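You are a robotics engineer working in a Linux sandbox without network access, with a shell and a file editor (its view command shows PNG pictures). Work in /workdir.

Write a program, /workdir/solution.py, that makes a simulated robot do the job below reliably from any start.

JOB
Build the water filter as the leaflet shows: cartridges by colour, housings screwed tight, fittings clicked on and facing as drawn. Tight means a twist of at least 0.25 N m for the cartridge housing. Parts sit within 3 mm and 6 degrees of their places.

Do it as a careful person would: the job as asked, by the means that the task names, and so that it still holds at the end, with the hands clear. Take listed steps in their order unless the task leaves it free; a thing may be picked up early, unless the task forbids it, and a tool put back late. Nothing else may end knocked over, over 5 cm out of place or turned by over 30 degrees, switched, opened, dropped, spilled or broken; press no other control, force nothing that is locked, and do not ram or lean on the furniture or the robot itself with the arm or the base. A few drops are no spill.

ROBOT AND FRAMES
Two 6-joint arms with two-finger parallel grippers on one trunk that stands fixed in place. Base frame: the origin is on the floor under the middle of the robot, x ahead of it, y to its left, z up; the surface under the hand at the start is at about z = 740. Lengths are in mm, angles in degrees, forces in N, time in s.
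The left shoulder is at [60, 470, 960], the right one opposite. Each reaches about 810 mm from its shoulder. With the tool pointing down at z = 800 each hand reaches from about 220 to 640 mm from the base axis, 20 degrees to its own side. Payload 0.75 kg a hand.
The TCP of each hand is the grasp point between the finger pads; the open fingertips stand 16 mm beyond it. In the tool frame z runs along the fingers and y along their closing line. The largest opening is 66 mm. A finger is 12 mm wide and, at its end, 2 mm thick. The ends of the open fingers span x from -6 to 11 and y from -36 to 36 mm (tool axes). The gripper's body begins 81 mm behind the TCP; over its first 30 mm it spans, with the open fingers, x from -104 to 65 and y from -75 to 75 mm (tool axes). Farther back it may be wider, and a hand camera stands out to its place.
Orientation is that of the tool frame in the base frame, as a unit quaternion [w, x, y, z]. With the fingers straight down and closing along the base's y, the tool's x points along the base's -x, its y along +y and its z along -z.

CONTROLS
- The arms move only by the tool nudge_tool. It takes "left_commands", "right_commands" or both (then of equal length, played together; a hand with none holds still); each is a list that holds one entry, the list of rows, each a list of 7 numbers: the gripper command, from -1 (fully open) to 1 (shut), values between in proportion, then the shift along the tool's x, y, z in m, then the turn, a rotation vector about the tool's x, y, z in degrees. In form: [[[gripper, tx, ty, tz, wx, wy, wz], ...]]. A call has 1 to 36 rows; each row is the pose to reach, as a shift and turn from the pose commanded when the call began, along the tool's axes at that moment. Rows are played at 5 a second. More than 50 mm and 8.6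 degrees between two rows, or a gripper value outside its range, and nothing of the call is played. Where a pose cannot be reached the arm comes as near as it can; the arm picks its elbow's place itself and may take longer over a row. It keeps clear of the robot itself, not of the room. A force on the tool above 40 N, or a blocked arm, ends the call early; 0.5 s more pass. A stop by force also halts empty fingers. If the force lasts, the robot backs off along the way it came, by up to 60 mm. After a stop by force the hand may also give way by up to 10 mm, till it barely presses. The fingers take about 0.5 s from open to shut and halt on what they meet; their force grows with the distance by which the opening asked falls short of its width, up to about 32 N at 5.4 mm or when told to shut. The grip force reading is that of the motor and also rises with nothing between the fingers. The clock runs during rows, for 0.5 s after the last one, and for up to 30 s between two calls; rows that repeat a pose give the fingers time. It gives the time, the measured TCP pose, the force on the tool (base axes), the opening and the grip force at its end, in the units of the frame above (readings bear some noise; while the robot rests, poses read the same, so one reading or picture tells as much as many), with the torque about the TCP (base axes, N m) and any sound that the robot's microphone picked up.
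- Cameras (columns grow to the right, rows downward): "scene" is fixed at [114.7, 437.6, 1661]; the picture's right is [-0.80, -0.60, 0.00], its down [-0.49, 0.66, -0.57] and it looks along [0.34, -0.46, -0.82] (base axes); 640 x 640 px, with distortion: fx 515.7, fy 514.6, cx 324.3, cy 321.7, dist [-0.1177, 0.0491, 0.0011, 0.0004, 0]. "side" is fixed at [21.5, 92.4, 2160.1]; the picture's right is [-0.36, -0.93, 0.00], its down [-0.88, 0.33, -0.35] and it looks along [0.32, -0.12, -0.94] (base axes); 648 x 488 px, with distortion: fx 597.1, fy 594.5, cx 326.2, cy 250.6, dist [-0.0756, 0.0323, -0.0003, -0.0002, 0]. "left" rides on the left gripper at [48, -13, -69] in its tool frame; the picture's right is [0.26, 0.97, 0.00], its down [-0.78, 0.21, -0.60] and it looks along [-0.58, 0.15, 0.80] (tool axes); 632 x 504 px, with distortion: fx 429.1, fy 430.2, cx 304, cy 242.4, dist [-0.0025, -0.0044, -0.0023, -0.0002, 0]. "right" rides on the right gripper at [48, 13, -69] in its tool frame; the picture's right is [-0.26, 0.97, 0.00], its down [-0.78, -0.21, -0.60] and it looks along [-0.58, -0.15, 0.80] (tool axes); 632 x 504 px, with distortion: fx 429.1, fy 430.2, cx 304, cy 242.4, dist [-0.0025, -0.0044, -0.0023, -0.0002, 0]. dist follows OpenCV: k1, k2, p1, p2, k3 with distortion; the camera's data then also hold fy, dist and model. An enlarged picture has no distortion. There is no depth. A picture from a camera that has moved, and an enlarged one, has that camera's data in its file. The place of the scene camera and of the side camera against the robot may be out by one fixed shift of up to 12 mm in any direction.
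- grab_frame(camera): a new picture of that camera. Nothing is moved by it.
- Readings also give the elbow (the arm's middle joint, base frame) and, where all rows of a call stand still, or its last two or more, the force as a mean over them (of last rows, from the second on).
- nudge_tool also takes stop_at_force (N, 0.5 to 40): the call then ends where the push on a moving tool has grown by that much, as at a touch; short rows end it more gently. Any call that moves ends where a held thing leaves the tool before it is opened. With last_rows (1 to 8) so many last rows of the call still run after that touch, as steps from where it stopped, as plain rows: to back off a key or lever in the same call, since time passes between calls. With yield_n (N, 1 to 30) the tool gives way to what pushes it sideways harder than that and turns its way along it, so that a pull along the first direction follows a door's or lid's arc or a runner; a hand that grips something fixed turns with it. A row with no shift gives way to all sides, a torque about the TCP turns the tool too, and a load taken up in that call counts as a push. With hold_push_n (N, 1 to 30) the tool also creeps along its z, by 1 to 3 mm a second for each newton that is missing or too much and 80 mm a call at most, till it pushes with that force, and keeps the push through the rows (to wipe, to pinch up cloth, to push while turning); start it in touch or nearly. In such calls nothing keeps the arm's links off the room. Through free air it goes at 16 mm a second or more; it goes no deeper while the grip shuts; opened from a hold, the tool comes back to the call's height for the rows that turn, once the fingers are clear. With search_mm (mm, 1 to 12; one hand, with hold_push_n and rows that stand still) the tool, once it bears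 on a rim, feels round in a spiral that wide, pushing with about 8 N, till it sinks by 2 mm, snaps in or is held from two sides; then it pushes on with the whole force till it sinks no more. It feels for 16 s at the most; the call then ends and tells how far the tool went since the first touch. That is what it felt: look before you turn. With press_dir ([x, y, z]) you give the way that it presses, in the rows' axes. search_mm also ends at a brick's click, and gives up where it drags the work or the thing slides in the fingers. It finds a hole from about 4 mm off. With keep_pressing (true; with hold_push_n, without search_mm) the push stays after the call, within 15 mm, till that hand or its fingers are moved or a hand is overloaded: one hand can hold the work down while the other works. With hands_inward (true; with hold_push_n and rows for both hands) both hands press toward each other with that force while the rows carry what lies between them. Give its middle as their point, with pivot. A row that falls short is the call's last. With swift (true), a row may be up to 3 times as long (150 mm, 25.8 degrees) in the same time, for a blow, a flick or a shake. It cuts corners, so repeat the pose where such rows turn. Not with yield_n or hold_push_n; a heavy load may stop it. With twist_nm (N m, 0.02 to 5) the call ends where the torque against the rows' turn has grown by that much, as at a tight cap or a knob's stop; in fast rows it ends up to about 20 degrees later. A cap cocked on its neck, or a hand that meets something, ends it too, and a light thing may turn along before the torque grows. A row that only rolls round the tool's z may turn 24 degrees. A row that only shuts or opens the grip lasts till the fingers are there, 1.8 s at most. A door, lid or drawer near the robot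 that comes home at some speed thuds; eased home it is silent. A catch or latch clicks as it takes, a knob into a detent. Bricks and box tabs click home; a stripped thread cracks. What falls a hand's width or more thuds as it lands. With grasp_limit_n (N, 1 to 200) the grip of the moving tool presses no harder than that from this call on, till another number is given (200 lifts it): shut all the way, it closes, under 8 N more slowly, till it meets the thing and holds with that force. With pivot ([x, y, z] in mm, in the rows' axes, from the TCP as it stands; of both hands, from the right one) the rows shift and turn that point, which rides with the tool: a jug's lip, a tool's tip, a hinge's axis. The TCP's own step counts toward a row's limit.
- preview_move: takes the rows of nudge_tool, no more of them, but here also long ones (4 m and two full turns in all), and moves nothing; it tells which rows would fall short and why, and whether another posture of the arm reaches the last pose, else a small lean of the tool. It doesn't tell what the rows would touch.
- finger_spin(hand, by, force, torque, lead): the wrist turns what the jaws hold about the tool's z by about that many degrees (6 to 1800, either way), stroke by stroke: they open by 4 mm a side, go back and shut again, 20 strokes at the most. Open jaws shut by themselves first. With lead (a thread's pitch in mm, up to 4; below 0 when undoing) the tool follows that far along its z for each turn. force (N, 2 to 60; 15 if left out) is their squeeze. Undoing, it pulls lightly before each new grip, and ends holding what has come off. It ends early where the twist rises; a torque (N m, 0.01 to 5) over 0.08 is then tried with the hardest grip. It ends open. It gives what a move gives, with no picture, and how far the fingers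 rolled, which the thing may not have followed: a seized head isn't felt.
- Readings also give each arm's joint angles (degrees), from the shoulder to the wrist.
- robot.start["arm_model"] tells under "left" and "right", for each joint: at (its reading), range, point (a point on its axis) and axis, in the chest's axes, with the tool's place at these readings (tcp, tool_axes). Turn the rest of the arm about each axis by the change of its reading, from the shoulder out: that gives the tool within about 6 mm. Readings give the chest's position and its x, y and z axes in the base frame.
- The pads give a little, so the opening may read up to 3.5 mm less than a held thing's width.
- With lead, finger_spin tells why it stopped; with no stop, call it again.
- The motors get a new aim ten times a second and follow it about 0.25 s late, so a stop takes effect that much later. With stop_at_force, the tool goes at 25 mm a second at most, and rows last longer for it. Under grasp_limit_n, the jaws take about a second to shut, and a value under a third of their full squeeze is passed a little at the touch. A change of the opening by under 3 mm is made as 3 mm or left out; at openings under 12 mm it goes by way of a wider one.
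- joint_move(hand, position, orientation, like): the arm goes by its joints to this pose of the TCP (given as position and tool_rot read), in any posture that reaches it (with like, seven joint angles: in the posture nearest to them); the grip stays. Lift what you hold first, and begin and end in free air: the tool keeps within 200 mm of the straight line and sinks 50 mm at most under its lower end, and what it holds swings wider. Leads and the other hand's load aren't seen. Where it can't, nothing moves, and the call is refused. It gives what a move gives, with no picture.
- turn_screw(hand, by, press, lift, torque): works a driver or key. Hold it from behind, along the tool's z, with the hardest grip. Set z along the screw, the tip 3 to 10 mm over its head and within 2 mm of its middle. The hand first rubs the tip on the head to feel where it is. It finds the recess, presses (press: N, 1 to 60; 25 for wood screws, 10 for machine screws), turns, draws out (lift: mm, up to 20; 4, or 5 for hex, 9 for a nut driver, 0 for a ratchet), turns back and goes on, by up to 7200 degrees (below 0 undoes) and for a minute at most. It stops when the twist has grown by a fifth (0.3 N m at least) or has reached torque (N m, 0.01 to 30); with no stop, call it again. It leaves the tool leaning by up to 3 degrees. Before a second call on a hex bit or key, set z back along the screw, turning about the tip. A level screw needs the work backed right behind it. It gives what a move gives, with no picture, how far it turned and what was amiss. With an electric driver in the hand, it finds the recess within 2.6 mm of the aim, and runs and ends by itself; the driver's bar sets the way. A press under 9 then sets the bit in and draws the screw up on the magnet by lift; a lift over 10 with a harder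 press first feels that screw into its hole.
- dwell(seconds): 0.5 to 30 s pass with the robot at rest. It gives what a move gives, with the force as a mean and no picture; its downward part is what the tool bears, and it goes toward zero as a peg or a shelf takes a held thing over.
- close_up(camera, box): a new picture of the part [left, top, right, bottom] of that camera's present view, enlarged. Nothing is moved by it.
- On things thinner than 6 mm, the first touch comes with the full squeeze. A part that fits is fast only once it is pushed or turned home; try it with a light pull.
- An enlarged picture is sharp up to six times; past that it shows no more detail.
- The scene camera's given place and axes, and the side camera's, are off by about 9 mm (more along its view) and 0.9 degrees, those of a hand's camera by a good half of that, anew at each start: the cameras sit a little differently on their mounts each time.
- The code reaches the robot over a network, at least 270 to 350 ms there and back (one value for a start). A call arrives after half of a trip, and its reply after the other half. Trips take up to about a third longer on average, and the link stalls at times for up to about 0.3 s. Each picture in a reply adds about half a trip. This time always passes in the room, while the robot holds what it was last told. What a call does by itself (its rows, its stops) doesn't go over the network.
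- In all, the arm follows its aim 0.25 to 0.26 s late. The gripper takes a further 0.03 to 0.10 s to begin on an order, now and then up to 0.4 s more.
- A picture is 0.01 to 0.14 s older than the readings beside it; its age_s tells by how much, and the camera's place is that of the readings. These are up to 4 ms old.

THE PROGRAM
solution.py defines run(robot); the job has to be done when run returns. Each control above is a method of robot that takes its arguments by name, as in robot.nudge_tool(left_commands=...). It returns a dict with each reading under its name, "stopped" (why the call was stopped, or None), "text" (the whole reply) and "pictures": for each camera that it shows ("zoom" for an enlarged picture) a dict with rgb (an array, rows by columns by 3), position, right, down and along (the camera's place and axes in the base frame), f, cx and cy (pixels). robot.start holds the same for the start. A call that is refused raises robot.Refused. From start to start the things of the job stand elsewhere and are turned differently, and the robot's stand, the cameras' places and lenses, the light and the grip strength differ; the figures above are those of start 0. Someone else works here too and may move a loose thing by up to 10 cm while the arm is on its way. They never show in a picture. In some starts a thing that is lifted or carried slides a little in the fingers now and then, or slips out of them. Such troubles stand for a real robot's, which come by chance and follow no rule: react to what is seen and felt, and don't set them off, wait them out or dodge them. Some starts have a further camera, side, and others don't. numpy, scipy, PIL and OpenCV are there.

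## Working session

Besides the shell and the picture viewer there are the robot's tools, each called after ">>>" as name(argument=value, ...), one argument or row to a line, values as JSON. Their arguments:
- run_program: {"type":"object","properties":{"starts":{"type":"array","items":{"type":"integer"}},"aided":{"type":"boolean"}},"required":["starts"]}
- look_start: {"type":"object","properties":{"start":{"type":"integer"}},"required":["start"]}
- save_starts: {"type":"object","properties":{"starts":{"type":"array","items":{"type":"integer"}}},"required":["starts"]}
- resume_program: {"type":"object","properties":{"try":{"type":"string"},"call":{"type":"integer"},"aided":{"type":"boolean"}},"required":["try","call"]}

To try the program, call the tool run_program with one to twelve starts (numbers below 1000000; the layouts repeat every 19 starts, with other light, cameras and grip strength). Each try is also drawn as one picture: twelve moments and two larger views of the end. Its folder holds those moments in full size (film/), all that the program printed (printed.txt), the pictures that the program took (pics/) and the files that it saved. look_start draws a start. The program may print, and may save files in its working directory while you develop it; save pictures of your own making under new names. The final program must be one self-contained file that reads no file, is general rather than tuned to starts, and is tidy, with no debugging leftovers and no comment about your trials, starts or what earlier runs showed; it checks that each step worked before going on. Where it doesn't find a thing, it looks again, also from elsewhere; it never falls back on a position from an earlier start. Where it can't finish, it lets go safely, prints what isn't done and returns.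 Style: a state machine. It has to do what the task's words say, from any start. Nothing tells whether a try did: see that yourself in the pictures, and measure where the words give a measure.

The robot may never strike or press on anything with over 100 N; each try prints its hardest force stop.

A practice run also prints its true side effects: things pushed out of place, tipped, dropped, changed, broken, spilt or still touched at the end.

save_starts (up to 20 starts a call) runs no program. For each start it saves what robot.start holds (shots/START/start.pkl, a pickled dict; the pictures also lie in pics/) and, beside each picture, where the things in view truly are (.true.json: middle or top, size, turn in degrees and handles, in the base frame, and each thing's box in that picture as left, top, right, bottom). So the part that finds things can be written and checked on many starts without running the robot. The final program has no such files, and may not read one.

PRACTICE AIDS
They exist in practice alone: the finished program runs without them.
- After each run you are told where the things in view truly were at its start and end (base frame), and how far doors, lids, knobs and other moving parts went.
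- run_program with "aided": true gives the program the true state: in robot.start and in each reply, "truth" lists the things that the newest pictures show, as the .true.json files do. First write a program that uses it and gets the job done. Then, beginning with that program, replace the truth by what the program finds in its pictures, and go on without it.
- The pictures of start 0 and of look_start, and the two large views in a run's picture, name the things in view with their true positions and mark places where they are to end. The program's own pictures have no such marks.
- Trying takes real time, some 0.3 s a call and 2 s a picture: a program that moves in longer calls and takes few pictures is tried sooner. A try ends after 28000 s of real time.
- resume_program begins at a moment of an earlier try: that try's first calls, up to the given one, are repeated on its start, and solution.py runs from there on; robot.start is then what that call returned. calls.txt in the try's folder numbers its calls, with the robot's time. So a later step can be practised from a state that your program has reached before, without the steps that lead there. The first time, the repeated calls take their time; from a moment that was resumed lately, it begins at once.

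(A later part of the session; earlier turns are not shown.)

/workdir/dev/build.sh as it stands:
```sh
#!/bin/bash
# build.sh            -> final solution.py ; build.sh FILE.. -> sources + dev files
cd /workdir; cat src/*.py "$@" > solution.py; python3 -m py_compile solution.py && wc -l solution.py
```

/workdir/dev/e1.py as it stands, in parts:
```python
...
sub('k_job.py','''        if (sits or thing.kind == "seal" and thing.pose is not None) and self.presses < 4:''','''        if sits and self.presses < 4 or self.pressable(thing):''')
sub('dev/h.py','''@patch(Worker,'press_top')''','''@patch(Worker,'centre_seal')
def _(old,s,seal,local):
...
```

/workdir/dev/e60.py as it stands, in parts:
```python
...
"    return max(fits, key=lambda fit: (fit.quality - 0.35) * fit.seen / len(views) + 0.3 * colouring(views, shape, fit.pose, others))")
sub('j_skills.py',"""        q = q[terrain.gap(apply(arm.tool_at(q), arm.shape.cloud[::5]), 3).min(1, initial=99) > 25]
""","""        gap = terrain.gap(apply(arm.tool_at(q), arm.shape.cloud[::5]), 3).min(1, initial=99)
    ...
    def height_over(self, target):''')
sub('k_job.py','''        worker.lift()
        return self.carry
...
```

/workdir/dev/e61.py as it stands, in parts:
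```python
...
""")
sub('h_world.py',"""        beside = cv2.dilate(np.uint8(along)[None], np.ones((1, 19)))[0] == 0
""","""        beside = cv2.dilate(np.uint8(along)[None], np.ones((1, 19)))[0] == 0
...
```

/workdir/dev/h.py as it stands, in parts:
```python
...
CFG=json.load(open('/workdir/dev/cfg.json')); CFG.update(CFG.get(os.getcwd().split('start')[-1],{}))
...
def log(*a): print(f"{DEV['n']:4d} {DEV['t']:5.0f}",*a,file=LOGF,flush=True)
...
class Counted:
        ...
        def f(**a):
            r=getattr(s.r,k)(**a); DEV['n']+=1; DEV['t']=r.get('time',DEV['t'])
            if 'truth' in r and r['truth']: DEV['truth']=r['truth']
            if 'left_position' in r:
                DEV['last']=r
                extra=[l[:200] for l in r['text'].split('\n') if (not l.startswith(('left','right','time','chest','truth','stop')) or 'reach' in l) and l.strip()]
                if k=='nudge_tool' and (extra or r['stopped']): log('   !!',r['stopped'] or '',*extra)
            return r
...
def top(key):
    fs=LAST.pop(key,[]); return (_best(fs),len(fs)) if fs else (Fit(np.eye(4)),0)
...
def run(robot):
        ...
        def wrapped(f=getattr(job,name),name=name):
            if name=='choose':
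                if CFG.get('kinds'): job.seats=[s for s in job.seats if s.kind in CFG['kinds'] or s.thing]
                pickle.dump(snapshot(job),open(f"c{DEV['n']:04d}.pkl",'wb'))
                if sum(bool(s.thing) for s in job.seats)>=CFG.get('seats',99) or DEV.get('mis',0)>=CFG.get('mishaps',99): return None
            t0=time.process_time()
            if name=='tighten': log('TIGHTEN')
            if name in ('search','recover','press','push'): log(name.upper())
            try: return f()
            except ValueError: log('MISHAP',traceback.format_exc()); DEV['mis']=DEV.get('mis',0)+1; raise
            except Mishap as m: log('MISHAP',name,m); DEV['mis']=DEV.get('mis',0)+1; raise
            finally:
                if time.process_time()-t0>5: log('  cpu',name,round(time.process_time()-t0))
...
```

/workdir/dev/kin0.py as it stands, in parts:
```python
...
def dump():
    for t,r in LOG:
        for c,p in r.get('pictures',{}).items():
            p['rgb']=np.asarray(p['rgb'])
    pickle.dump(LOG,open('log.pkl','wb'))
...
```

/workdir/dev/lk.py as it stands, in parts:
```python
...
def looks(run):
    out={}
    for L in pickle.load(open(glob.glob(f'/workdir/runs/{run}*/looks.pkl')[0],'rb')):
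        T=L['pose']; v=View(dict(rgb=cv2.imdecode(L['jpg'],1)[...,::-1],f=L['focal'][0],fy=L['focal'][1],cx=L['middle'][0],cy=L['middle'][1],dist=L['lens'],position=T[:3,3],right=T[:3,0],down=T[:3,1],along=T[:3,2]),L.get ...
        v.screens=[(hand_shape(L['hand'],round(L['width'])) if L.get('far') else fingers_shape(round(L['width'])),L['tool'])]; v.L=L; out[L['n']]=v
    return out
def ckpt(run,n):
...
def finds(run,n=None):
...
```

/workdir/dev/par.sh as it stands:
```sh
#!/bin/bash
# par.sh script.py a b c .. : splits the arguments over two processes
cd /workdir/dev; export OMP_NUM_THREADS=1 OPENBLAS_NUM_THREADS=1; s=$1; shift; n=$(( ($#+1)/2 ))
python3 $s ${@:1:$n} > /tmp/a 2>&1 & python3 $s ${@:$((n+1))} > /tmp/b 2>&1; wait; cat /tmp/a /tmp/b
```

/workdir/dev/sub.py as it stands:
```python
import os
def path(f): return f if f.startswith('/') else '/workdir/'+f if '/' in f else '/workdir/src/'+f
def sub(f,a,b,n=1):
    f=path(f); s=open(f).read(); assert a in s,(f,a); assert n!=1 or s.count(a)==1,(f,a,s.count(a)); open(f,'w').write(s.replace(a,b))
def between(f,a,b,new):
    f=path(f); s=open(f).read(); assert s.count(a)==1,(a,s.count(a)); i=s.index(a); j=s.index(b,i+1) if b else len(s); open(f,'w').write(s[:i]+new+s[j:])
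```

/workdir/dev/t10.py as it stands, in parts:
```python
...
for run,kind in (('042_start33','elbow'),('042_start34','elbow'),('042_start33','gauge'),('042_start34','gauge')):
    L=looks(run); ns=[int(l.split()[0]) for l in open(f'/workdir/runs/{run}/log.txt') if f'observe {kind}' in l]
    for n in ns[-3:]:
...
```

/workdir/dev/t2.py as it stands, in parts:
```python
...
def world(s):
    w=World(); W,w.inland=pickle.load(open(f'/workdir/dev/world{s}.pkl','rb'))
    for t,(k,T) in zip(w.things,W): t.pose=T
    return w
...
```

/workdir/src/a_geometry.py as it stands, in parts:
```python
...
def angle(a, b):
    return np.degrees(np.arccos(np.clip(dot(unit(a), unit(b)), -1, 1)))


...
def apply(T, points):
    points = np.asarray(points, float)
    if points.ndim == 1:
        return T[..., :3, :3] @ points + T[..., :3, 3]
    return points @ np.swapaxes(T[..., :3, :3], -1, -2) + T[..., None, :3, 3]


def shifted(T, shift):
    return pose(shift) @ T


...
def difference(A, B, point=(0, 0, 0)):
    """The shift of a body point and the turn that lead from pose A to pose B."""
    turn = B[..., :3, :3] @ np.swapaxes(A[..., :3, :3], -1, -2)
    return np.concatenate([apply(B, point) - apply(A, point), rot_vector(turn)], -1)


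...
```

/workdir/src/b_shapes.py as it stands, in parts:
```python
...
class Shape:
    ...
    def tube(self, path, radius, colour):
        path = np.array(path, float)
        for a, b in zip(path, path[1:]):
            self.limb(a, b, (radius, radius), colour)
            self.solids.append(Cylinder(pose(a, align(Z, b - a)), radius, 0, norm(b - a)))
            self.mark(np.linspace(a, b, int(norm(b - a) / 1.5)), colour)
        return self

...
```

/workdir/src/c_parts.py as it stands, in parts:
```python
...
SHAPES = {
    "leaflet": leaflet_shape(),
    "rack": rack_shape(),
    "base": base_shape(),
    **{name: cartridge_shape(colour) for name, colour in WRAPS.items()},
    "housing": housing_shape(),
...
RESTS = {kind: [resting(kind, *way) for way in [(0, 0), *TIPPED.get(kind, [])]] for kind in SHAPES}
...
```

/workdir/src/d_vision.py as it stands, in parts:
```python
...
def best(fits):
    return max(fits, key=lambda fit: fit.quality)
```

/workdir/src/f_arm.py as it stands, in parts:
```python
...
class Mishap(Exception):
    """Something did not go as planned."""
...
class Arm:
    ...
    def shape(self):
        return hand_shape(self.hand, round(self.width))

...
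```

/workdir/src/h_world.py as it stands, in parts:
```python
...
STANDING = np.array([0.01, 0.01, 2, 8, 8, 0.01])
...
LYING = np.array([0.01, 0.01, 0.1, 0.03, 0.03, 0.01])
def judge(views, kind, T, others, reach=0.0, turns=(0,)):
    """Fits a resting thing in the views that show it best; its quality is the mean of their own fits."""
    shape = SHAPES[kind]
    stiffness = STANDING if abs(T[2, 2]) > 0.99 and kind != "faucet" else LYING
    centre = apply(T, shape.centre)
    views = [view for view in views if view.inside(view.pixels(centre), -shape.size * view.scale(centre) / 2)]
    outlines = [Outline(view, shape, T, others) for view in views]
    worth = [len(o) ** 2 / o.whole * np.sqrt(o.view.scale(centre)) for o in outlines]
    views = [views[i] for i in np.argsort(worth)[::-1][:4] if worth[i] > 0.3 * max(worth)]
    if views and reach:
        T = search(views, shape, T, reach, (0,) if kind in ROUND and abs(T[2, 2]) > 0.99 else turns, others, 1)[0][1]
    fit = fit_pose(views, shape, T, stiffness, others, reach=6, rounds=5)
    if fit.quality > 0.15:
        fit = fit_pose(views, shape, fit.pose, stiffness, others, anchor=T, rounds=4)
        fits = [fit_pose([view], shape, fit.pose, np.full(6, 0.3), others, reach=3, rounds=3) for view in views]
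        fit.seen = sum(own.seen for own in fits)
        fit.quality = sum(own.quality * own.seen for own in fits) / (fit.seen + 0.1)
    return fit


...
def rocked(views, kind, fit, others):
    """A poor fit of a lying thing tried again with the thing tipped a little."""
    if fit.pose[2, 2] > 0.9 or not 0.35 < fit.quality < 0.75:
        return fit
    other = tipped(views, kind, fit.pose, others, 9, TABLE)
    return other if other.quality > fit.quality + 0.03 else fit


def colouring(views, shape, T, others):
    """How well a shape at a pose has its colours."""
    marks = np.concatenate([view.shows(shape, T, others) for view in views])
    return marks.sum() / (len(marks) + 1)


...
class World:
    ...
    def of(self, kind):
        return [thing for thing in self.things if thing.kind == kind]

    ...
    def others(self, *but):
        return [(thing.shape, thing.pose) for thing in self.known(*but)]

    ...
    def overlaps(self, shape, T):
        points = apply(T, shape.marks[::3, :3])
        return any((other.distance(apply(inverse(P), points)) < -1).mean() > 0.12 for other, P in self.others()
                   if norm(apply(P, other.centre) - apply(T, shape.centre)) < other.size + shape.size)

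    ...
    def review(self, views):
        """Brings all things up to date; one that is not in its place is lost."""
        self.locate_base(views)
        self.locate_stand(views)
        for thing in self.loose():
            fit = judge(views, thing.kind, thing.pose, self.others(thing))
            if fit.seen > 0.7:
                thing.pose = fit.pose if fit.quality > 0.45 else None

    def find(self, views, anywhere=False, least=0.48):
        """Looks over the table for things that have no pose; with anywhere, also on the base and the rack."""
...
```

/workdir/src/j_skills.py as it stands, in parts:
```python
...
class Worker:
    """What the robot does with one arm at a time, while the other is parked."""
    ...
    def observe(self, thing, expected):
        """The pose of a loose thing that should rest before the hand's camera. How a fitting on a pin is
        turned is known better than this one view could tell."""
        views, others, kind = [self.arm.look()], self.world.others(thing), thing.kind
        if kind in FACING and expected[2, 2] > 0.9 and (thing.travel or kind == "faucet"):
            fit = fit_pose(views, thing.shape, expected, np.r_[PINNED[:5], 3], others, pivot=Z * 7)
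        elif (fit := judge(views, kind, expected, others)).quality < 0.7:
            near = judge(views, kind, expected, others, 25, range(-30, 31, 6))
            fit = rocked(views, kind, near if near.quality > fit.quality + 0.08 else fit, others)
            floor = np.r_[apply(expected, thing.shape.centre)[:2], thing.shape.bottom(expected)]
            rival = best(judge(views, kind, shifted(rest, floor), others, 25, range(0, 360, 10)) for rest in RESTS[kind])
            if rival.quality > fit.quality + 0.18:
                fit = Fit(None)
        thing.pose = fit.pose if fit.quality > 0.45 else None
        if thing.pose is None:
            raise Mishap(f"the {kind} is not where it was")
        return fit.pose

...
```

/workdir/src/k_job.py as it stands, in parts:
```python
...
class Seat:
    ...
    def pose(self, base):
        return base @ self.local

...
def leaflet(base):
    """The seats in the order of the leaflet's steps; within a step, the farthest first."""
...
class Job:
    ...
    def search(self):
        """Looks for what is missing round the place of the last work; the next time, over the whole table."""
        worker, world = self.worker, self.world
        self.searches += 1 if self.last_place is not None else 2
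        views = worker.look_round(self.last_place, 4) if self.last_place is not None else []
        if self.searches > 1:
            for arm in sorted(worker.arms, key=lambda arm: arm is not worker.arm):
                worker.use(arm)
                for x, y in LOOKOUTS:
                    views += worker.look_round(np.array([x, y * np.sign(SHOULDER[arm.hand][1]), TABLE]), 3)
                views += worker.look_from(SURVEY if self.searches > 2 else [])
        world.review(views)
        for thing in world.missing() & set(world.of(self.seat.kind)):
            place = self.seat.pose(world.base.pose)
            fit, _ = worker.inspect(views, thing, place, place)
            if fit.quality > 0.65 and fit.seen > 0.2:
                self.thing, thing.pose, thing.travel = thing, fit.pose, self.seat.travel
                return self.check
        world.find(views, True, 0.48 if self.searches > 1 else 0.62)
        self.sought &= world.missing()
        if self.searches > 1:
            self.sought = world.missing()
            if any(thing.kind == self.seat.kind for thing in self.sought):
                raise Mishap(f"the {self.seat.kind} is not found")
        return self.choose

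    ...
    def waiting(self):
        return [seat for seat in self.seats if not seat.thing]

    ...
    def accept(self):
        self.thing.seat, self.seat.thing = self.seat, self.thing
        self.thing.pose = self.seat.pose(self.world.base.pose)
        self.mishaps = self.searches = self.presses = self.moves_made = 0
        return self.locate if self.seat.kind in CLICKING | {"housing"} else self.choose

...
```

```bash
cd /workdir/dev && cat > e64.py <<'E'
from sub import *
sub('h_world.py','''    stiffness = STANDING if abs(T[2, 2]) > 0.99 and kind != "faucet" else LYING
''','''    stiffness = STANDING if (len(views) == 1 if kind == "faucet" else abs(T[2, 2]) > 0.99) else LYING
''')
sub('h_world.py','''    """Fits a resting thing in the views that show it best; its quality is the mean of their own fits."""''',
'''    """Fits a resting thing in the views that show it best; its quality is the mean of their own fits.
    One view does not tell the height and the tilt of the faucet's thin tube."""''')
sub('j_skills.py','''            fit = rocked(views, kind, near if near.quality > fit.quality + 0.08 else fit, others)
''','''            fit = near if near.quality > fit.quality + 0.08 else fit
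            fit = fit if kind == "faucet" else rocked(views, kind, fit, others)
''')
E
python3 e64.py; grep -n "LOOKS.append" h.py | cut -c300-700 | head -1; cat > t46.py <<'E'
from lk import *
import re
from types import SimpleNamespace as NS
G=judge.__globals__; J=judge; got=[]
def judge2(*a,**k): f=J(*a,**k); got.append(f); return f
G['judge']=judge2
for run in sys.argv[1:]:
    L=[re.sub(' +',' ',l.strip()) for l in open(glob.glob(f'/workdir/runs/{run}/log.txt')[0])]; V=looks(run)
    for i,l in enumerate(L):
        if 'TRANSFER faucet' in l and not re.search(r'tilt \d at',l) and 'observe faucet' not in L[i-1].replace('q0','')[:0]+L[i-1][:0] :
            c=int(l.split()[0]); o=[x for x in L[i:i+6] if 'observe faucet' in x]
            if not o or ('observe faucet' in L[i-1] and 'jaws' not in L[i-2]): continue
            n=int(o[0].split()[0]); arms,W,_=ckpt(run,c); f=W.of('faucet')[0]; T=f.pose; w=Worker.__new__(Worker); w.world=W; w.arm=NS(look=lambda:V[n]); got.clear()
            try: P=w.observe(f,T); d=difference(T,P,f.shape.centre).round(1)
            except Mishap as m: d=m
            print(run,n,[round(float(g.quality),2) for g in got],d,'| was',o[0].split()[4],flush=True)
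E
./par.sh t46.py 046_start44 046_start45 046_start54 049_start48 049_start51 049_start55 049_start66 050_start58 050_start59 050_start60 050_start61 050_start62 050_start68 051_start69 051_start70 051_start72
```

```text
oad.kind,w.load_pose) if w.load else None))
046_start44 1155 [0.63, 0.62, 0.16, 0.64, 0.34] [ 0.2  2.4  0.2 -0.1 -0.1 -0.9] | was q0.62
046_start45 937 [0.64, 0.5, 0.31, 0.46, 0.39] [ 1.5  0.6  0.4  0.1 -0.  -0.6] | was q0.64
046_start54 923 [0.68, 0.7, 0.36, 0.59, 0.26] [-1.5  0.9  0.3 -0.  -0.2 -0. ] | was q0.65
049_start48 1022 [0.67, 0.67, 0.08, 0.67, 0.35] [-0.6  1.6  0.3 -0.1 -0.1  0. ] | was q0.68
049_start51 947 [0.61, 0.6, 0.21, 0.27, 0.29] [ 2.1  2.6  0.  -0.   0.  -1.8] | was q0.64
049_start51 975 [0.56, 0.56, 0.14, 0.3, 0.56] [-0.4 -0.4  0.3 -0.1  0.1 -0.3] | was q0.69
049_start51 978 [0.61, 0.6, 0.23, 0.37, 0.6] [-0.7 -1.  -0.1  0.  -0.  -0.8] | was q0.64
049_start55 918 [0.65, 0.65, 0.43, 0.61, 0.36] [-0.6  0.5  0.3 -0.1  0.   0.6] | was q0.70
049_start66 980 [0.53, 0.54, 0.17, 0.49, 0.32] [-1.8 -0.7  0.1  0.  -0.   1.7] | was q0.57
050_start58 885 [0.72] [ 0.4  0.7 -0.3 -0.  -0.1  0.8] | was q0.72
050_start59 880 [0.67, 0.45, 0.45, 0.65, 0.19] [-0.2  0.3  0.1  0.   0.   0.2] | was q0.69
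050_start60 865 [0.64, 0.64, 0.36, 0.63, 0.37] [ 0.4  0.2  0.6 -0.1  0.   0. ] | was q0.67
050_start60 868 [0.72] [ 0.3  0.2  0.  -0.1  0.1 -0.2] | was q0.70
050_start62 709 [0.59, 0.51, 0.13, 0.4, 0.17] [ 0.3 -0.6 -0.1  0.   0.   1.4] | was q0.59
050_start62 922 [0.5, 0.45, 0.08, 0.48, 0.35] [-3.8 -4.6  0.2 -0.1 -0.  -2.9] | was q0.68
050_start62 925 [0.59, 0.57, 0.17, 0.66, 0.29] [ 0.6 -0.1 -0.1  0.   0.  -0.4] | was q0.67
050_start62 928 [0.63, 0.63, 0.13, 0.57, 0.31] [ 1.   0.2 -0.  -0.   0.  -1. ] | was q0.65
050_start68 894 [0.45, 0.6, 0.28, 0.62, 0.36] [ 1.1 -1.9 -0.2 -0.3  0.2  2. ] | was q0.66
050_start68 911 [0.49, 0.51, 0.11, 0.5, 0.31] [ 0.6 -2.4  0.  -0.1  0.   0.8] | was q0.57
050_start68 914 [0.6, 0.6, 0.06, 0.47, 0.29] [ 0.2 -0.1 -0.4  0.   0.1 -0.3] | was q0.58
051_start69 422 [0.57, 0.59, 0.26, 0.58, 0.31] [-0.5 -0.3 -0.3  0.  -0.1  0.1] | was q0.60
051_start70 364 [0.49, 0.48, 0.08, 0.47, 0.35] [ 0.2  0.6 -0.2 -0.   0.  -2.2] | was q0.64
051_start70 392 [0.53, 0.53, 0.26, 0.52, 0.36] [-0.1 -2.2  0.2 -0.   0.  -1. ] | was q0.60
051_start70 498 [0.7] [ 0.5  1.7  0.7 -0.1 -0.2 -2.6] | was q0.69
051_start72 763 [0.59, 0.59, 0.31, 0.52, 0.41] [ 0.2 -0.   0.   0.  -0.   0.3] | was q0.61
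```

```bash
cd /workdir/dev && cat > e65.py <<'E'
from sub import *
sub('j_skills.py',"thing.pose = fit.pose if fit.quality > 0.45 else None\n        if thing.pose is None:\n            raise Mishap(f\"the {kind} is not where it was\")","thing.pose = fit.pose if fit.quality > 0.42 else None\n        if thing.pose is None:\n            raise Mishap(f\"the {kind} is not where it was\")")
sub('j_skills.py','''            rival = best(judge(views, kind, shifted(rest, floor), others, 25, range(0, 360, 10)) for rest in RESTS[kind])
            if rival.quality > fit.quality + 0.18:
''','''            if resting_near(views, kind, floor, others).quality > fit.quality + 0.18:
''')
sub('h_world.py','''def colouring(''','''def resting_near(views, kind, point, others):
    """The best fit of a thing that rests in any way near a point of a level top."""
    return best(judge(views, kind, shifted(rest, point), others, 25, range(0, 360, 10)) for rest in RESTS[kind])


def colouring(''')
sub('k_job.py','''                return self.check
        world.find(views, True,''','''                return self.check
            if thing.kind == "plug":
                fit = resting_near(views, "plug", place[:3, 3] + Z * self.seat.travel, world.others())
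                thing.pose = fit.pose if fit.quality > 0.7 and not world.overlaps(thing.shape, fit.pose) else None
        world.find(views, True,''')
sub('dev/h.py','''                if CFG.get('kinds'): job.seats=[s for s in job.seats if s.kind in CFG['kinds'] or s.thing]
''','''                if CFG.get('kinds'):
                    job.seats.sort(key=lambda s:s.kind not in CFG['kinds'])
                    if job.mishaps>=5 and job.waiting:
                        s=job.waiting[0]; th=[t for t in job.world.of(s.kind) if not t.seat]; t=([t for t in th if t.pose is None]+[job.thing]*(job.thing in th)+th)[0]
                        log('GIVEUP',s.kind); print('GIVEUP',s.kind); job.seat,job.thing=s,t; job.accept()
                    if all(s.thing for s in job.seats if s.kind in CFG['kinds']): return None
''')
E
python3 e65.py; cat > t47.py <<'E'
from lk import *
for run,n in (('051_start63',1031),('051_start63',481),('051_start64',644)):
    views,W,args=finds(run,n); seats=[s for s in leaflet(W.base.pose) if s.kind=='plug']
    for s in seats:
        t0=time.time(); f=resting_near(views,'plug',s.pose(W.base.pose)[:3,3]+Z*s.travel,W.others())
        print(run,n,len(views),round(f.quality,2),round(f.seen,2),apply(f.pose,SHAPES['plug'].centre).round(),angle(f.pose[:3,2],Z).round(),W.overlaps(SHAPES['plug'],f.pose),round(time.time()-t0))
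E
python3 t47.py; grep -h "  find\|SEARCH" ../runs/051_start63/log.txt | tail -4
```

```text
051_start63 1031 44 0.71 1.86 [482. -13. 871.] 57.0 True 1
051_start63 1031 44 0.92 3.95 [474. -97. 881.] 106.0 False 1
051_start63 1031 44 0.12 1.0 [ 479. -189.  878.] 180.0 False 1
051_start63 481 4 0.0 0.0 [477. -13. 879.] 0.0 False 0
051_start63 481 4 0.0 0.0 [478. -97. 879.] 0.0 False 0
051_start63 481 4 0.0 0.0 [ 479. -181.  879.] 0.0 False 0
051_start64 644 4 0.57 1.37 [ 495. -113.  873.] 62.0 True 1
051_start64 644 4 0.68 1.73 [ 498. -195.  870.] 59.0 True 1
051_start64 644 4 0.16 3.0 [ 480. -267.  878.] 63.0 False 1
 803  2128 SEARCH
 893  2367   find [('plug', [703.0, 246.0, 750.0])]
 937  2490 SEARCH
1031  2726   find [('plug', None)]
```

```bash
cd /workdir && python3 - <<'E'
import json
A={"kinds":["sediment","carbon","resin","plug","strainer"]}
C={"kinds":["housing","gauge","elbow","collar","cap","faucet"],"troubled":["housing","gauge","elbow","cap","faucet"]}
json.dump({"mishaps":60,"trouble":"drop","audit":0,"73":A,"76":A,"79":A,"74":A,"75":C,"77":C,"78":C,"80":C},open('dev/cfg.json','w'))
E
dev/build.sh dev/h.py
```

```text
2818 solution.py
```

>>> run_program(
  starts=[73,74,75,76,77,78,79,80],
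)

```text
start 73: the program ran to its end; ended at 1599 s after 581 calls; force stops 0; side effects: wf plug0 on the floor; wf resin on the floor; picture: runs/052_start73/film.png
truly, at the start (base frame, mm): water filter base middle [490.0, -100.0, 770.0], turned -90.0 degrees; housing seal middle [536.0, 280.0, 766.0], turned -91.0 degrees; sediment cartridge middle [366.0, 156.0, 782.0], turned 92.0 degrees; cartridge plug middle [307.0, 238.0, 750.0], turned -126.0 degrees; housing seal middle [535.0, 212.0, 766.0], turned -91.0 degrees; carbon cartridge middle [376.0, -47.0, 782.0], turned -149.0 degrees; cartridge plug middle [409.0, 410.0, 750.0], turned 52.0 degrees; housing seal middle [533.0, 144.0, 766.0], turned -91.0 degrees; resin cartridge middle [396.0, 61.0, 782.0], turned -102.0 degrees; cartridge plug middle [613.0, 15.0, 750.0], turned -75.0 degrees; inlet strainer middle [439.0, 356.0, 751.0], turned 100.0 degrees; chrome collar middle [628.0, -187.0, 744.0], turned 171.0 degrees; chrome collar middle [352.0, -189.0, 744.0], turned -145.0 degrees; cartridge housing middle [566.0, -333.0, 768.0], turned -118.0 degrees; cartridge housing middle [588.0, -565.0, 768.0], turned -53.0 degrees; cartridge housing middle [362.0, -273.0, 796.0], turned -107.0 degrees
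truly, at the end (base frame, mm): water filter base middle [490.0, -100.0, 770.0], turned -90.0 degrees; housing seal middle [536.0, 280.0, 766.0], turned -91.0 degrees; sediment cartridge middle [490.0, -17.0, 827.0], turned -120.0 degrees; cartridge plug middle [-782.0, -364.0, 12.0], turned -139.0 degrees; housing seal middle [535.0, 212.0, 766.0], turned -91.0 degrees; carbon cartridge middle [490.0, -100.0, 827.0], turned -44.0 degrees; cartridge plug middle [409.0, 410.0, 750.0], turned 52.0 degrees; housing seal middle [533.0, 144.0, 766.0], turned -91.0 degrees; resin cartridge middle [19.0, 318.0, 18.0], turned -19.0 degrees; cartridge plug middle [613.0, 15.0, 750.0], turned -75.0 degrees; inlet strainer middle [439.0, 356.0, 751.0], turned 100.0 degrees; chrome collar middle [628.0, -187.0, 744.0], turned 171.0 degrees; chrome collar middle [352.0, -189.0, 744.0], turned -145.0 degrees; cartridge housing middle [566.0, -333.0, 768.0], turned -118.0 degrees; cartridge housing middle [588.0, -565.0, 768.0], turned -53.0 degrees; cartridge housing middle [362.0, -273.0, 796.0], turned -107.0 degrees
Setback: let fall.
Setback: let fall.
Setback: let fall.
Setback: the resin is not found.
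Setback: the resin is not found.
Setback: the resin is not found.
Setback: the resin is not found.
GIVEUP resin
.2f}',difference(T,f.pose)); overlay(views[-1],[(thing.shape,f.pose)],'chk_'+thing.kind,s.world.others(thing)); return f,ok
                                                                                                                                  ~~~~~^^^^
IndexError: list index out of range

seated 3 of 19 calls 581

start 74: the program ran to its end; ended at 3144 s after 1213 calls; force stops 1, the hardest at 40 N; side effects: none; picture: runs/052_start74/film.png
truly, at the start (base frame, mm): water filter base middle [540.0, -50.0, 770.0], turned -90.0 degrees; housing seal middle [565.0, 378.0, 766.0], turned -70.0 degrees; sediment cartridge middle [421.0, 204.0, 782.0], turned 172.0 degrees; cartridge plug middle [675.0, 82.0, 750.0], turned -1.0 degrees; housing seal middle [588.0, 314.0, 766.0], turned -70.0 degrees; carbon cartridge middle [440.0, 145.0, 782.0], turned -177.0 degrees; cartridge plug middle [297.0, 148.0, 750.0], turned -57.0 degrees; housing seal middle [610.0, 250.0, 766.0], turned -70.0 degrees; resin cartridge middle [368.0, 334.0, 782.0], turned -133.0 degrees; cartridge plug middle [629.0, 77.0, 750.0], turned -73.0 degrees; inlet strainer middle [451.0, -132.0, 751.0], turned 61.0 degrees; chrome collar middle [442.0, -489.0, 744.0], turned 5.0 degrees; chrome collar middle [435.0, 47.0, 744.0], turned -104.0 degrees; cartridge housing middle [664.0, -285.0, 768.0], turned -108.0 degrees; cartridge housing middle [651.0, -439.0, 768.0], turned 129.0 degrees; cartridge housing middle [531.0, -315.0, 796.0], turned -88.0 degrees
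truly, at the end (base frame, mm): water filter base middle [540.0, -50.0, 770.0], turned -90.0 degrees; housing seal middle [565.0, 378.0, 766.0], turned -70.0 degrees; sediment cartridge middle [540.0, 34.0, 827.0], turned -171.0 degrees; cartridge plug middle [539.0, -134.0, 811.0], turned 83.0 degrees; housing seal middle [588.0, 314.0, 766.0], turned -70.0 degrees; carbon cartridge middle [540.0, -50.0, 827.0], turned 62.0 degrees; cartridge plug middle [540.0, 34.0, 870.0], turned -36.0 degrees; housing seal middle [610.0, 250.0, 766.0], turned -70.0 degrees; resin cartridge middle [464.0, 67.0, 758.0], turned 180.0 degrees; cartridge plug middle [540.0, -50.0, 870.0], turned 54.0 degrees; inlet strainer middle [571.0, 102.0, 783.0], turned -139.0 degrees; chrome collar middle [442.0, -489.0, 744.0], turned 5.0 degrees; chrome collar middle [330.0, -129.0, 744.0], turned -179.0 degrees; cartridge housing middle [664.0, -285.0, 768.0], turned -108.0 degrees; cartridge housing middle [651.0, -439.0, 768.0], turned 129.0 degrees; cartridge housing middle [438.0, -40.0, 796.0], turned 102.0 degrees
Setback: let fall.
Setback: stopped in row 5 (left hand): the held thing left the tool; the commanded pose is now the measured one.
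Setback: let fall.
Setback: stopped in row 7 (left hand): the held thing left the tool; the commanded pose is now the measured one.
Setback: there is no way to move the resin.
Setback: there is no way to move the resin.
Setback: there is no way to move the resin.
GIVEUP resin
Setback: let fall.
Setback: let fall.
Setback: let fall.
Setback: the plug is not where it was.
Setback: stopped in row 1 (right hand): the force on the tool passed its limit at 40 N (the readings are from after the stop); the commanded pose is now the measured one.
Setback: the plug does not sit right.
Setback: the plug is not found.
GIVEUP plug
Setback: let fall.
Not done: step 2: seal, step 2: seal, step 2: seal, step 5: housing, step 5: housing, step 5: housing, step 7: elbow, step 7: gauge, step 8: collar, step 8: collar, step 9: faucet, step 9: cap.
seated 7 of 19 calls 1213

start 75: the program ran to its end; ended at 4108 s after 1518 calls; force stops 0; side effects: none; picture: runs/052_start75/film.png
truly, at the start (base frame, mm): water filter base middle [481.0, 4.0, 770.0], turned -84.0 degrees; housing seal middle [529.0, 389.0, 766.0], turned -90.0 degrees; sediment cartridge middle [293.0, 110.0, 782.0], turned 53.0 degrees; cartridge plug middle [373.0, 48.0, 750.0], turned -120.0 degrees; housing seal middle [529.0, 321.0, 766.0], turned -90.0 degrees; carbon cartridge middle [361.0, 224.0, 782.0], turned -124.0 degrees; cartridge plug middle [299.0, 207.0, 750.0], turned -179.0 degrees; housing seal middle [529.0, 253.0, 766.0], turned -90.0 degrees; resin cartridge middle [379.0, 294.0, 782.0], turned 167.0 degrees; cartridge plug middle [612.0, 282.0, 750.0], turned -63.0 degrees; inlet strainer middle [599.0, 357.0, 748.0], turned -54.0 degrees; chrome collar middle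 [356.0, -451.0, 744.0], turned 141.0 degrees; chrome collar middle [428.0, -232.0, 744.0], turned 70.0 degrees; cartridge housing middle [624.0, -247.0, 768.0], turned 97.0 degrees; cartridge housing middle [621.0, -435.0, 768.0], turned -159.0 degrees; cartridge housing middle [538.0, -260.0, 796.0], turned -113.0 degrees
truly, at the end (base frame, mm): water filter base middle [478.0, 3.0, 770.0], turned -83.0 degrees; housing seal middle [529.0, 389.0, 766.0], turned -90.0 degrees; sediment cartridge middle [293.0, 110.0, 782.0], turned 53.0 degrees; cartridge plug middle [373.0, 48.0, 750.0], turned -120.0 degrees; housing seal middle [529.0, 321.0, 766.0], turned -90.0 degrees; carbon cartridge middle [361.0, 224.0, 782.0], turned -124.0 degrees; cartridge plug middle [299.0, 207.0, 750.0], turned -179.0 degrees; housing seal middle [529.0, 253.0, 766.0], turned -90.0 degrees; resin cartridge middle [379.0, 294.0, 782.0], turned 167.0 degrees; cartridge plug middle [612.0, 282.0, 750.0], turned -63.0 degrees; inlet strainer middle [599.0, 357.0, 748.0], turned -54.0 degrees; chrome collar middle [466.0, -151.0, 774.0], turned 169.0 degrees; chrome collar middle [526.0, -145.0, 774.0], turned -153.0 degrees; cartridge housing middle [567.0, -484.0, 768.0], turned 118.0 degrees; cartridge housing middle [488.0, -80.0, 831.0], turned -86.0 degrees; cartridge housing middle [468.0, 87.0, 831.0], turned -32.0 degrees
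Setback: let fall.
Setback: the housing is not found.
Setback: the housing is not found.
Setback: the housing is not found.
Setback: the housing is not found.
GIVEUP housing
Setback: the housing is slipping from the fingers.
Setback: the housing is not where it was.
Setback: the housing is not found.
Setback: let fall.
Setback: let fall.
Setback: let fall.
Setback: let fall.
Setback: let fall.
Not done: step 2: seal, step 2: seal, step 2: seal, step 3: carbon, step 3: resin, step 3: sediment, step 4: plug, step 4: plug, step 4: plug, step 6: strainer.
seated 9 of 19 calls 1518

start 76: the program ran to its end; ended at 1351 s after 509 calls; force stops 0; side effects: none; picture: runs/052_start76/film.png
truly, at the start (base frame, mm): water filter base middle [476.0, -105.0, 770.0], turned -91.0 degrees; housing seal middle [561.0, 290.0, 766.0], turned -90.0 degrees; sediment cartridge middle [367.0, -6.0, 782.0], turned -4.0 degrees; cartridge plug middle [367.0, 388.0, 750.0], turned 34.0 degrees; housing seal middle [561.0, 222.0, 766.0], turned -90.0 degrees; carbon cartridge middle [280.0, -57.0, 782.0], turned 133.0 degrees; cartridge plug middle [602.0, -50.0, 750.0], turned 104.0 degrees; housing seal middle [560.0, 154.0, 766.0], turned -90.0 degrees; resin cartridge middle [385.0, 201.0, 782.0], turned 116.0 degrees; cartridge plug middle [602.0, 26.0, 750.0], turned 173.0 degrees; inlet strainer middle [632.0, 155.0, 748.0], turned 127.0 degrees; chrome collar middle [351.0, -156.0, 744.0], turned 79.0 degrees; chrome collar middle [752.0, -374.0, 744.0], turned -45.0 degrees; cartridge housing middle [559.0, -374.0, 796.0], turned -98.0 degrees; cartridge housing middle [573.0, -541.0, 768.0], turned -63.0 degrees; cartridge housing middle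 [444.0, -333.0, 768.0], turned 60.0 degrees
truly, at the end (base frame, mm): water filter base middle [476.0, -105.0, 770.0], turned -91.0 degrees; housing seal middle [561.0, 290.0, 766.0], turned -90.0 degrees; sediment cartridge middle [479.0, -22.0, 827.0], turned 144.0 degrees; cartridge plug middle [476.0, -105.0, 870.0], turned -21.0 degrees; housing seal middle [561.0, 222.0, 766.0], turned -90.0 degrees; carbon cartridge middle [477.0, -106.0, 827.0], turned 46.0 degrees; cartridge plug middle [474.0, -189.0, 870.0], turned -132.0 degrees; housing seal middle [560.0, 154.0, 766.0], turned -90.0 degrees; resin cartridge middle [474.0, -189.0, 827.0], turned 97.0 degrees; cartridge plug middle [479.0, -22.0, 870.0], turned -158.0 degrees; inlet strainer middle [510.0, 45.0, 783.0], turned 126.0 degrees; chrome collar middle [351.0, -156.0, 744.0], turned 79.0 degrees; chrome collar middle [752.0, -374.0, 744.0], turned -45.0 degrees; cartridge housing middle [559.0, -374.0, 796.0], turned -98.0 degrees; cartridge housing middle [573.0, -541.0, 768.0], turned -63.0 degrees; cartridge housing middle [444.0, -333.0, 768.0], turned 60.0 degrees
Setback: let fall.
Setback: let fall.
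Setback: let fall.
Setback: let fall.
Setback: let fall.
Setback: let fall.
Setback: let fall.
Not done: step 2: seal, step 2: seal, step 2: seal, step 5: housing, step 5: housing, step 5: housing, step 7: elbow, step 7: gauge, step 8: collar, step 8: collar, step 9: faucet, step 9: cap.
seated 7 of 19 calls 509

start 77: the program ran to its end; ended at 3258 s after 1289 calls; force stops 0; side effects: none; picture: runs/052_start77/film.png
truly, at the start (base frame, mm): water filter base middle [475.0, -112.0, 770.0], turned -86.0 degrees; housing seal middle [562.0, 334.0, 766.0], turned -103.0 degrees; sediment cartridge middle [334.0, 100.0, 782.0], turned 41.0 degrees; cartridge plug middle [616.0, 72.0, 750.0], turned 173.0 degrees; housing seal middle [547.0, 267.0, 766.0], turned -103.0 degrees; carbon cartridge middle [278.0, 32.0, 782.0], turned -9.0 degrees; cartridge plug middle [395.0, 271.0, 750.0], turned 67.0 degrees; housing seal middle [531.0, 201.0, 766.0], turned -103.0 degrees; resin cartridge middle [367.0, 175.0, 782.0], turned -112.0 degrees; cartridge plug middle [351.0, -22.0, 750.0], turned -143.0 degrees; inlet strainer middle [307.0, 203.0, 751.0], turned -156.0 degrees; chrome collar middle [320.0, -436.0, 744.0], turned 66.0 degrees; chrome collar middle [290.0, -267.0, 744.0], turned -60.0 degrees; cartridge housing middle [603.0, -371.0, 768.0], turned -92.0 degrees; cartridge housing middle [656.0, -497.0, 768.0], turned -160.0 degrees; cartridge housing middle [502.0, -347.0, 796.0], turned -96.0 degrees
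truly, at the end (base frame, mm): water filter base middle [471.0, -114.0, 770.0], turned -86.0 degrees; housing seal middle [562.0, 334.0, 766.0], turned -103.0 degrees; sediment cartridge middle [334.0, 100.0, 782.0], turned 41.0 degrees; cartridge plug middle [616.0, 72.0, 750.0], turned 173.0 degrees; housing seal middle [547.0, 267.0, 766.0], turned -103.0 degrees; carbon cartridge middle [278.0, 32.0, 782.0], turned -9.0 degrees; cartridge plug middle [395.0, 271.0, 750.0], turned 67.0 degrees; housing seal middle [531.0, 201.0, 766.0], turned -103.0 degrees; resin cartridge middle [367.0, 175.0, 782.0], turned -112.0 degrees; cartridge plug middle [351.0, -22.0, 750.0], turned -143.0 degrees; inlet strainer middle [307.0, 203.0, 751.0], turned -156.0 degrees; chrome collar middle [451.0, -267.0, 774.0], turned 40.0 degrees; chrome collar middle [510.0, -263.0, 774.0], turned 173.0 degrees; cartridge housing middle [476.0, -198.0, 831.0], turned 81.0 degrees; cartridge housing middle [471.0, -114.0, 831.0], turned -166.0 degrees; cartridge housing middle [465.0, -30.0, 831.0], turned 28.0 degrees
Setback: let fall.
Setback: let fall.
Setback: the housing is not where it was.
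Setback: let fall.
Setback: let fall.
Setback: let fall.
Setback: the gauge is not where it was.
Setback: the gauge is not found.
Setback: the gauge is not found.
Setback: the gauge is not found.
GIVEUP gauge
Setback: let fall.
Setback: let fall.
Not done: step 2: seal, step 2: seal, step 2: seal, step 3: sediment, step 3: carbon, step 3: resin, step 4: plug, step 4: plug, step 4: plug, step 6: strainer.
seated 9 of 19 calls 1289

start 78: the program ran to its end; ended at 4192 s after 1637 calls; force stops 0; side effects: none; picture: runs/052_start78/film.png
truly, at the start (base frame, mm): water filter base middle [540.0, 0.0, 770.0], turned -90.0 degrees; housing seal middle [589.0, 420.0, 766.0], turned -70.0 degrees; sediment cartridge middle [448.0, 234.0, 782.0], turned 110.0 degrees; cartridge plug middle [350.0, 323.0, 750.0], turned 119.0 degrees; housing seal middle [612.0, 356.0, 766.0], turned -70.0 degrees; carbon cartridge middle [336.0, 159.0, 782.0], turned 112.0 degrees; cartridge plug middle [420.0, 436.0, 750.0], turned 4.0 degrees; housing seal middle [635.0, 292.0, 766.0], turned -70.0 degrees; resin cartridge middle [330.0, 401.0, 782.0], turned 150.0 degrees; cartridge plug middle [387.0, 104.0, 750.0], turned 102.0 degrees; inlet strainer middle [415.0, 306.0, 751.0], turned -17.0 degrees; chrome collar middle [323.0, -59.0, 744.0], turned -80.0 degrees; chrome collar middle [415.0, -89.0, 744.0], turned 157.0 degrees; cartridge housing middle [603.0, -257.0, 768.0], turned 78.0 degrees; cartridge housing middle [653.0, -423.0, 768.0], turned -179.0 degrees; cartridge housing middle [501.0, -232.0, 768.0], turned -11.0 degrees
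truly, at the end (base frame, mm): water filter base middle [536.0, -2.0, 770.0], turned -91.0 degrees; housing seal middle [589.0, 420.0, 766.0], turned -70.0 degrees; sediment cartridge middle [448.0, 234.0, 782.0], turned 110.0 degrees; cartridge plug middle [350.0, 323.0, 750.0], turned 119.0 degrees; housing seal middle [612.0, 356.0, 766.0], turned -70.0 degrees; carbon cartridge middle [336.0, 159.0, 782.0], turned 112.0 degrees; cartridge plug middle [420.0, 436.0, 750.0], turned 4.0 degrees; housing seal middle [635.0, 292.0, 766.0], turned -70.0 degrees; resin cartridge middle [330.0, 401.0, 782.0], turned 150.0 degrees; cartridge plug middle [387.0, 104.0, 750.0], turned 102.0 degrees; inlet strainer middle [415.0, 306.0, 751.0], turned -17.0 degrees; chrome collar middle [503.0, -153.0, 774.0], turned 89.0 degrees; chrome collar middle [564.0, -155.0, 774.0], turned -148.0 degrees; cartridge housing middle [926.0, -339.0, 768.0], turned 170.0 degrees; cartridge housing middle [536.0, -2.0, 831.0], turned 175.0 degrees; cartridge housing middle [535.0, -86.0, 831.0], turned -126.0 degrees
Setback: let fall.
Setback: the cap is not where it was.
Setback: let fall.
Setback: let fall.
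Setback: the housing is not found.
Setback: the housing is not found.
Setback: the housing is not found.
Setback: the housing is not found.
GIVEUP housing
Setback: let fall.
Setback: let fall.
Setback: let fall.
Setback: stopped in row 7 (right hand): the held thing left the tool; the commanded pose is now the measured one.
Setback: there is no way to move the cap.
Setback: there is no way to move the cap.
Setback: there is no way to move the cap.
Setback: there is no way to move the cap.
Setback: there is no way to move the cap.
GIVEUP cap
Not done: step 2: seal, step 2: seal, step 2: seal, step 3: carbon, step 3: resin, step 3: sediment, step 4: plug, step 4: plug, step 4: plug, step 6: strainer.
seated 9 of 19 calls 1637

start 79: the program ran to its end; ended at 1178 s after 482 calls; force stops 0; side effects: none; picture: runs/052_start79/film.png
truly, at the start (base frame, mm): water filter base middle [540.0, 50.0, 770.0], turned -90.0 degrees; housing seal middle [564.0, 426.0, 766.0], turned -92.0 degrees; sediment cartridge middle [386.0, 279.0, 782.0], turned -96.0 degrees; cartridge plug middle [633.0, 529.0, 750.0], turned 112.0 degrees; housing seal middle [562.0, 358.0, 766.0], turned -92.0 degrees; carbon cartridge middle [380.0, 121.0, 782.0], turned -83.0 degrees; cartridge plug middle [323.0, 395.0, 750.0], turned 0.0 degrees; housing seal middle [560.0, 290.0, 766.0], turned -92.0 degrees; resin cartridge middle [423.0, 350.0, 782.0], turned -30.0 degrees; cartridge plug middle [437.0, 188.0, 750.0], turned 31.0 degrees; inlet strainer middle [417.0, 451.0, 751.0], turned -6.0 degrees; chrome collar middle [315.0, -30.0, 744.0], turned 29.0 degrees; chrome collar middle [346.0, -254.0, 744.0], turned 80.0 degrees; cartridge housing middle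 [671.0, -147.0, 768.0], turned -76.0 degrees; cartridge housing middle [675.0, -308.0, 768.0], turned 157.0 degrees; cartridge housing middle [520.0, -209.0, 768.0], turned -35.0 degrees
truly, at the end (base frame, mm): water filter base middle [540.0, 50.0, 770.0], turned -90.0 degrees; housing seal middle [564.0, 426.0, 766.0], turned -92.0 degrees; sediment cartridge middle [540.0, 134.0, 827.0], turned -97.0 degrees; cartridge plug middle [540.0, 133.0, 870.0], turned 6.0 degrees; housing seal middle [562.0, 358.0, 766.0], turned -92.0 degrees; carbon cartridge middle [540.0, 50.0, 827.0], turned 5.0 degrees; cartridge plug middle [540.0, -34.0, 870.0], turned 70.0 degrees; housing seal middle [560.0, 290.0, 766.0], turned -92.0 degrees; resin cartridge middle [540.0, -34.0, 827.0], turned -74.0 degrees; cartridge plug middle [540.0, 49.0, 870.0], turned 22.0 degrees; inlet strainer middle [570.0, 202.0, 783.0], turned -22.0 degrees; chrome collar middle [315.0, -30.0, 744.0], turned 29.0 degrees; chrome collar middle [346.0, -254.0, 744.0], turned 80.0 degrees; cartridge housing middle [671.0, -147.0, 768.0], turned -76.0 degrees; cartridge housing middle [675.0, -308.0, 768.0], turned 157.0 degrees; cartridge housing middle [520.0, -209.0, 768.0], turned -35.0 degrees
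Setback: let fall.
Setback: let fall.
Setback: let fall.
Setback: let fall.
Setback: let fall.
Setback: let fall.
Setback: let fall.
Not done: step 2: seal, step 2: seal, step 2: seal, step 5: housing, step 5: housing, step 5: housing, step 7: elbow, step 7: gauge, step 8: collar, step 8: collar, step 9: faucet, step 9: cap.
seated 7 of 19 calls 482

start 80: the program ran to its end; ended at 2985 s after 1163 calls; force stops 0; side effects: none; picture: runs/052_start80/film.png
truly, at the start (base frame, mm): water filter base middle [490.0, -200.0, 770.0], turned -90.0 degrees; housing seal middle [521.0, 242.0, 766.0], turned -90.0 degrees; sediment cartridge middle [298.0, 69.0, 782.0], turned 114.0 degrees; cartridge plug middle [601.0, 107.0, 750.0], turned -84.0 degrees; housing seal middle [521.0, 174.0, 766.0], turned -90.0 degrees; carbon cartridge middle [315.0, -26.0, 782.0], turned -178.0 degrees; cartridge plug middle [371.0, 220.0, 750.0], turned 22.0 degrees; housing seal middle [521.0, 106.0, 766.0], turned -90.0 degrees; resin cartridge middle [369.0, 92.0, 782.0], turned -80.0 degrees; cartridge plug middle [347.0, 145.0, 750.0], turned 102.0 degrees; inlet strainer middle [637.0, 21.0, 751.0], turned 43.0 degrees; chrome collar middle [433.0, -644.0, 744.0], turned -147.0 degrees; chrome collar middle [587.0, -279.0, 744.0], turned 170.0 degrees; cartridge housing middle [648.0, -446.0, 768.0], turned 76.0 degrees; cartridge housing middle [668.0, -546.0, 768.0], turned -152.0 degrees; cartridge housing middle [463.0, -435.0, 796.0], turned -71.0 degrees
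truly, at the end (base frame, mm): water filter base middle [488.0, -201.0, 770.0], turned -90.0 degrees; housing seal middle [521.0, 242.0, 766.0], turned -90.0 degrees; sediment cartridge middle [298.0, 69.0, 782.0], turned 114.0 degrees; cartridge plug middle [601.0, 107.0, 750.0], turned -84.0 degrees; housing seal middle [521.0, 174.0, 766.0], turned -90.0 degrees; carbon cartridge middle [315.0, -26.0, 782.0], turned -178.0 degrees; cartridge plug middle [371.0, 220.0, 750.0], turned 22.0 degrees; housing seal middle [521.0, 106.0, 766.0], turned -90.0 degrees; resin cartridge middle [369.0, 92.0, 782.0], turned -80.0 degrees; cartridge plug middle [347.0, 145.0, 750.0], turned 102.0 degrees; inlet strainer middle [637.0, 21.0, 751.0], turned 43.0 degrees; chrome collar middle [519.0, -352.0, 774.0], turned -66.0 degrees; chrome collar middle [459.0, -353.0, 774.0], turned -169.0 degrees; cartridge housing middle [488.0, -117.0, 831.0], turned -154.0 degrees; cartridge housing middle [901.0, -420.0, 769.0], turned -163.0 degrees; cartridge housing middle [488.0, -201.0, 831.0], turned -99.0 degrees
Setback: let fall.
Setback: let fall.
Setback: let fall.
Setback: the housing is not found.
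Setback: the housing is not found.
Setback: the housing is not found.
Setback: the housing is not found.
GIVEUP housing
Setback: let fall.
Setback: let fall.
Setback: let fall.
Setback: let fall.
Not done: step 2: seal, step 2: seal, step 2: seal, step 3: sediment, step 3: carbon, step 3: resin, step 4: plug, step 4: plug, step 4: plug, step 6: strainer.
seated 9 of 19 calls 1163
```

```bash
cd /workdir; cat > dev/tr.sh <<'E'
#!/bin/bash
# tr.sh RUN : troubles, finds, mishaps and transfers in short
grep -h "TROUBLE\|  find\|MISHAP\|TRANSFER\|GIVEUP" /workdir/runs/$1*/log.txt | sed 's/  */ /g;s/^ //;s/\[ /[/g;s/\.0,/,/g;s/\.0\]/]/g;s/TRANSFER //' | cut -d' ' -f1,3- | cut -c1-${2:-120} | awk '{k=$2 $3 $4 $5 $6 $7; if(k!=last && k!=l2) print; l2=last; last=k}'
E
chmod +x dev/tr.sh; echo "== 74"; dev/tr.sh 052_start74 | sed -n 8,32p; echo "== 75"; dev/tr.sh 052_start75 | sed -n 1,26p
```

```text
== 74
199 carbon left from [435. 149. 782.] tilt 0 at 69 lean 45 w 36 -> SEAT [537. -45. 785.] tilt 0 lean 45 cost 2.1
207 TROUBLE drop carbon
210 MISHAP carry stopped in row 5 (left hand): the held thing left the tool; the commanded pose is now the measured one
226 find [('carbon', [431, 150, 782])]
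226 carbon left from [431. 150. 782.] tilt 0 at 69 lean 45 w 36 -> SEAT [537. -45. 785.] tilt 0 lean 45 cost 2.1
259 resin left from [363. 338. 783.] tilt 0 at 68 lean 20 w 36 -> table [432. -16. 739.] tilt 0 lean 20 cost 3.5
275 resin right from [432. -17. 782.] tilt 0 at 68 lean 15 w 36 -> SEAT [538. -129. 785.] tilt 0 lean 15 cost 0.2
282 TROUBLE drop resin
287 MISHAP carry let fall
301 find [('resin', [407, 67, 758]), ('collar', [447, 51, 745])]
301 collar left from [447. 51. 745.] tilt 0 at 9 lean 20 w 35.6 -> table [328. -124. 740.] tilt 0 lean 20 cost 9.8
318 resin left from [407. 67. 758.] tilt 91 at 74 lean 31 w 36 -> table [441. 149. 758.] tilt 90 lean 25 cost 8.7
330 MISHAP carry stopped in row 7 (left hand): the held thing left the tool; the commanded pose is now the measured one
401 find [('resin', [461, 71, 758])]
401 MISHAP choose there is no way to move the resin
499 find [('resin', [461, 72, 758])]
600 find [('resin', [461, 71, 758])]
605 GIVEUP resin
605 plug left from [293. 150. 751.] tilt 0 at 16 lean 25 w 22.8 -> SEAT [537. 39. 860.] tilt 0 lean 25 cost 1.1
612 TROUBLE drop plug
617 MISHAP carry let fall
633 find [('plug', [372, 101, 750])]
633 plug left from [372. 101. 750.] tilt 60 at 16 lean 17 w 22.8 -> SEAT [537. 39. 860.] tilt 0 lean 45 cost 1.8
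656 plug left from [671. 88. 750.] tilt 0 at 18 lean 40 w 22.8 -> SEAT [537. -45. 860.] tilt 0 lean 40 cost 4.5
663 TROUBLE drop plug
== 75
71 housing right from [539. -253. 796.] tilt 0 at 95 lean 25 w 55.0 -> SEAT [478. 10. 778.] tilt 0 lean 25 cost 0.6
81 TROUBLE drop housing
86 MISHAP carry let fall
100 find [('housing', None), ('housing', None)]
162 find [('housing', None), ('housing', [663, -234, 767])]
162 MISHAP search the housing is not found
168 faucet right from [412. -445. 754.] tilt 88 at 40 lean 39 w 10.8 -> STAND [426. -346. 750.] tilt 0 lean 50 cost 8.8
215 find [('housing', None)]
280 MISHAP search the housing is not found
487 GIVEUP housing
487 cap right from [626. -17. 752.] tilt 0 at 21 lean 45 w 29 -> table [552. -316. 740.] tilt 0 lean 45 cost 9.0
504 housing right from [622. -428. 767.] tilt 90 at 55 lean 25 w 50.5 -> SEAT [487. -73. 779.] tilt 0 lean 65 cost 2.2
510 TROUBLE drop housing
512 MISHAP pick the housing is slipping from the fingers
528 find [('housing', [627, -424, 767])]
528 housing right from [627. -424. 767.] tilt 90 at 55 lean 30 w 50.5 -> SEAT [487. -73. 779.] tilt 0 lean 60 cost 2.1
633 housing right from [669. -234. 767.] tilt 91 at 57 lean 44 w 50.5 -> SEAT [468. 94. 778.] tilt 0 lean 70 cost 7.2
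637 MISHAP pick the housing is not where it was
653 find [('housing', None)]
717 MISHAP search the housing is not found
807 find [('housing', [684, -232, 766])]
807 housing right from [684. -232. 766.] tilt 91 at 9 lean 31 w 55.4 -> table [549. -484. 768.] tilt 90 lean 10 cost 11.
824 housing right from [496. -505. 766.] tilt 90 at 55 lean 20 w 50.5 -> SEAT [468. 94. 778.] tilt 0 lean 70 cost 3.9
830 TROUBLE drop housing
835 MISHAP carry let fall
939 find [('housing', [584, -230, 796])]
```

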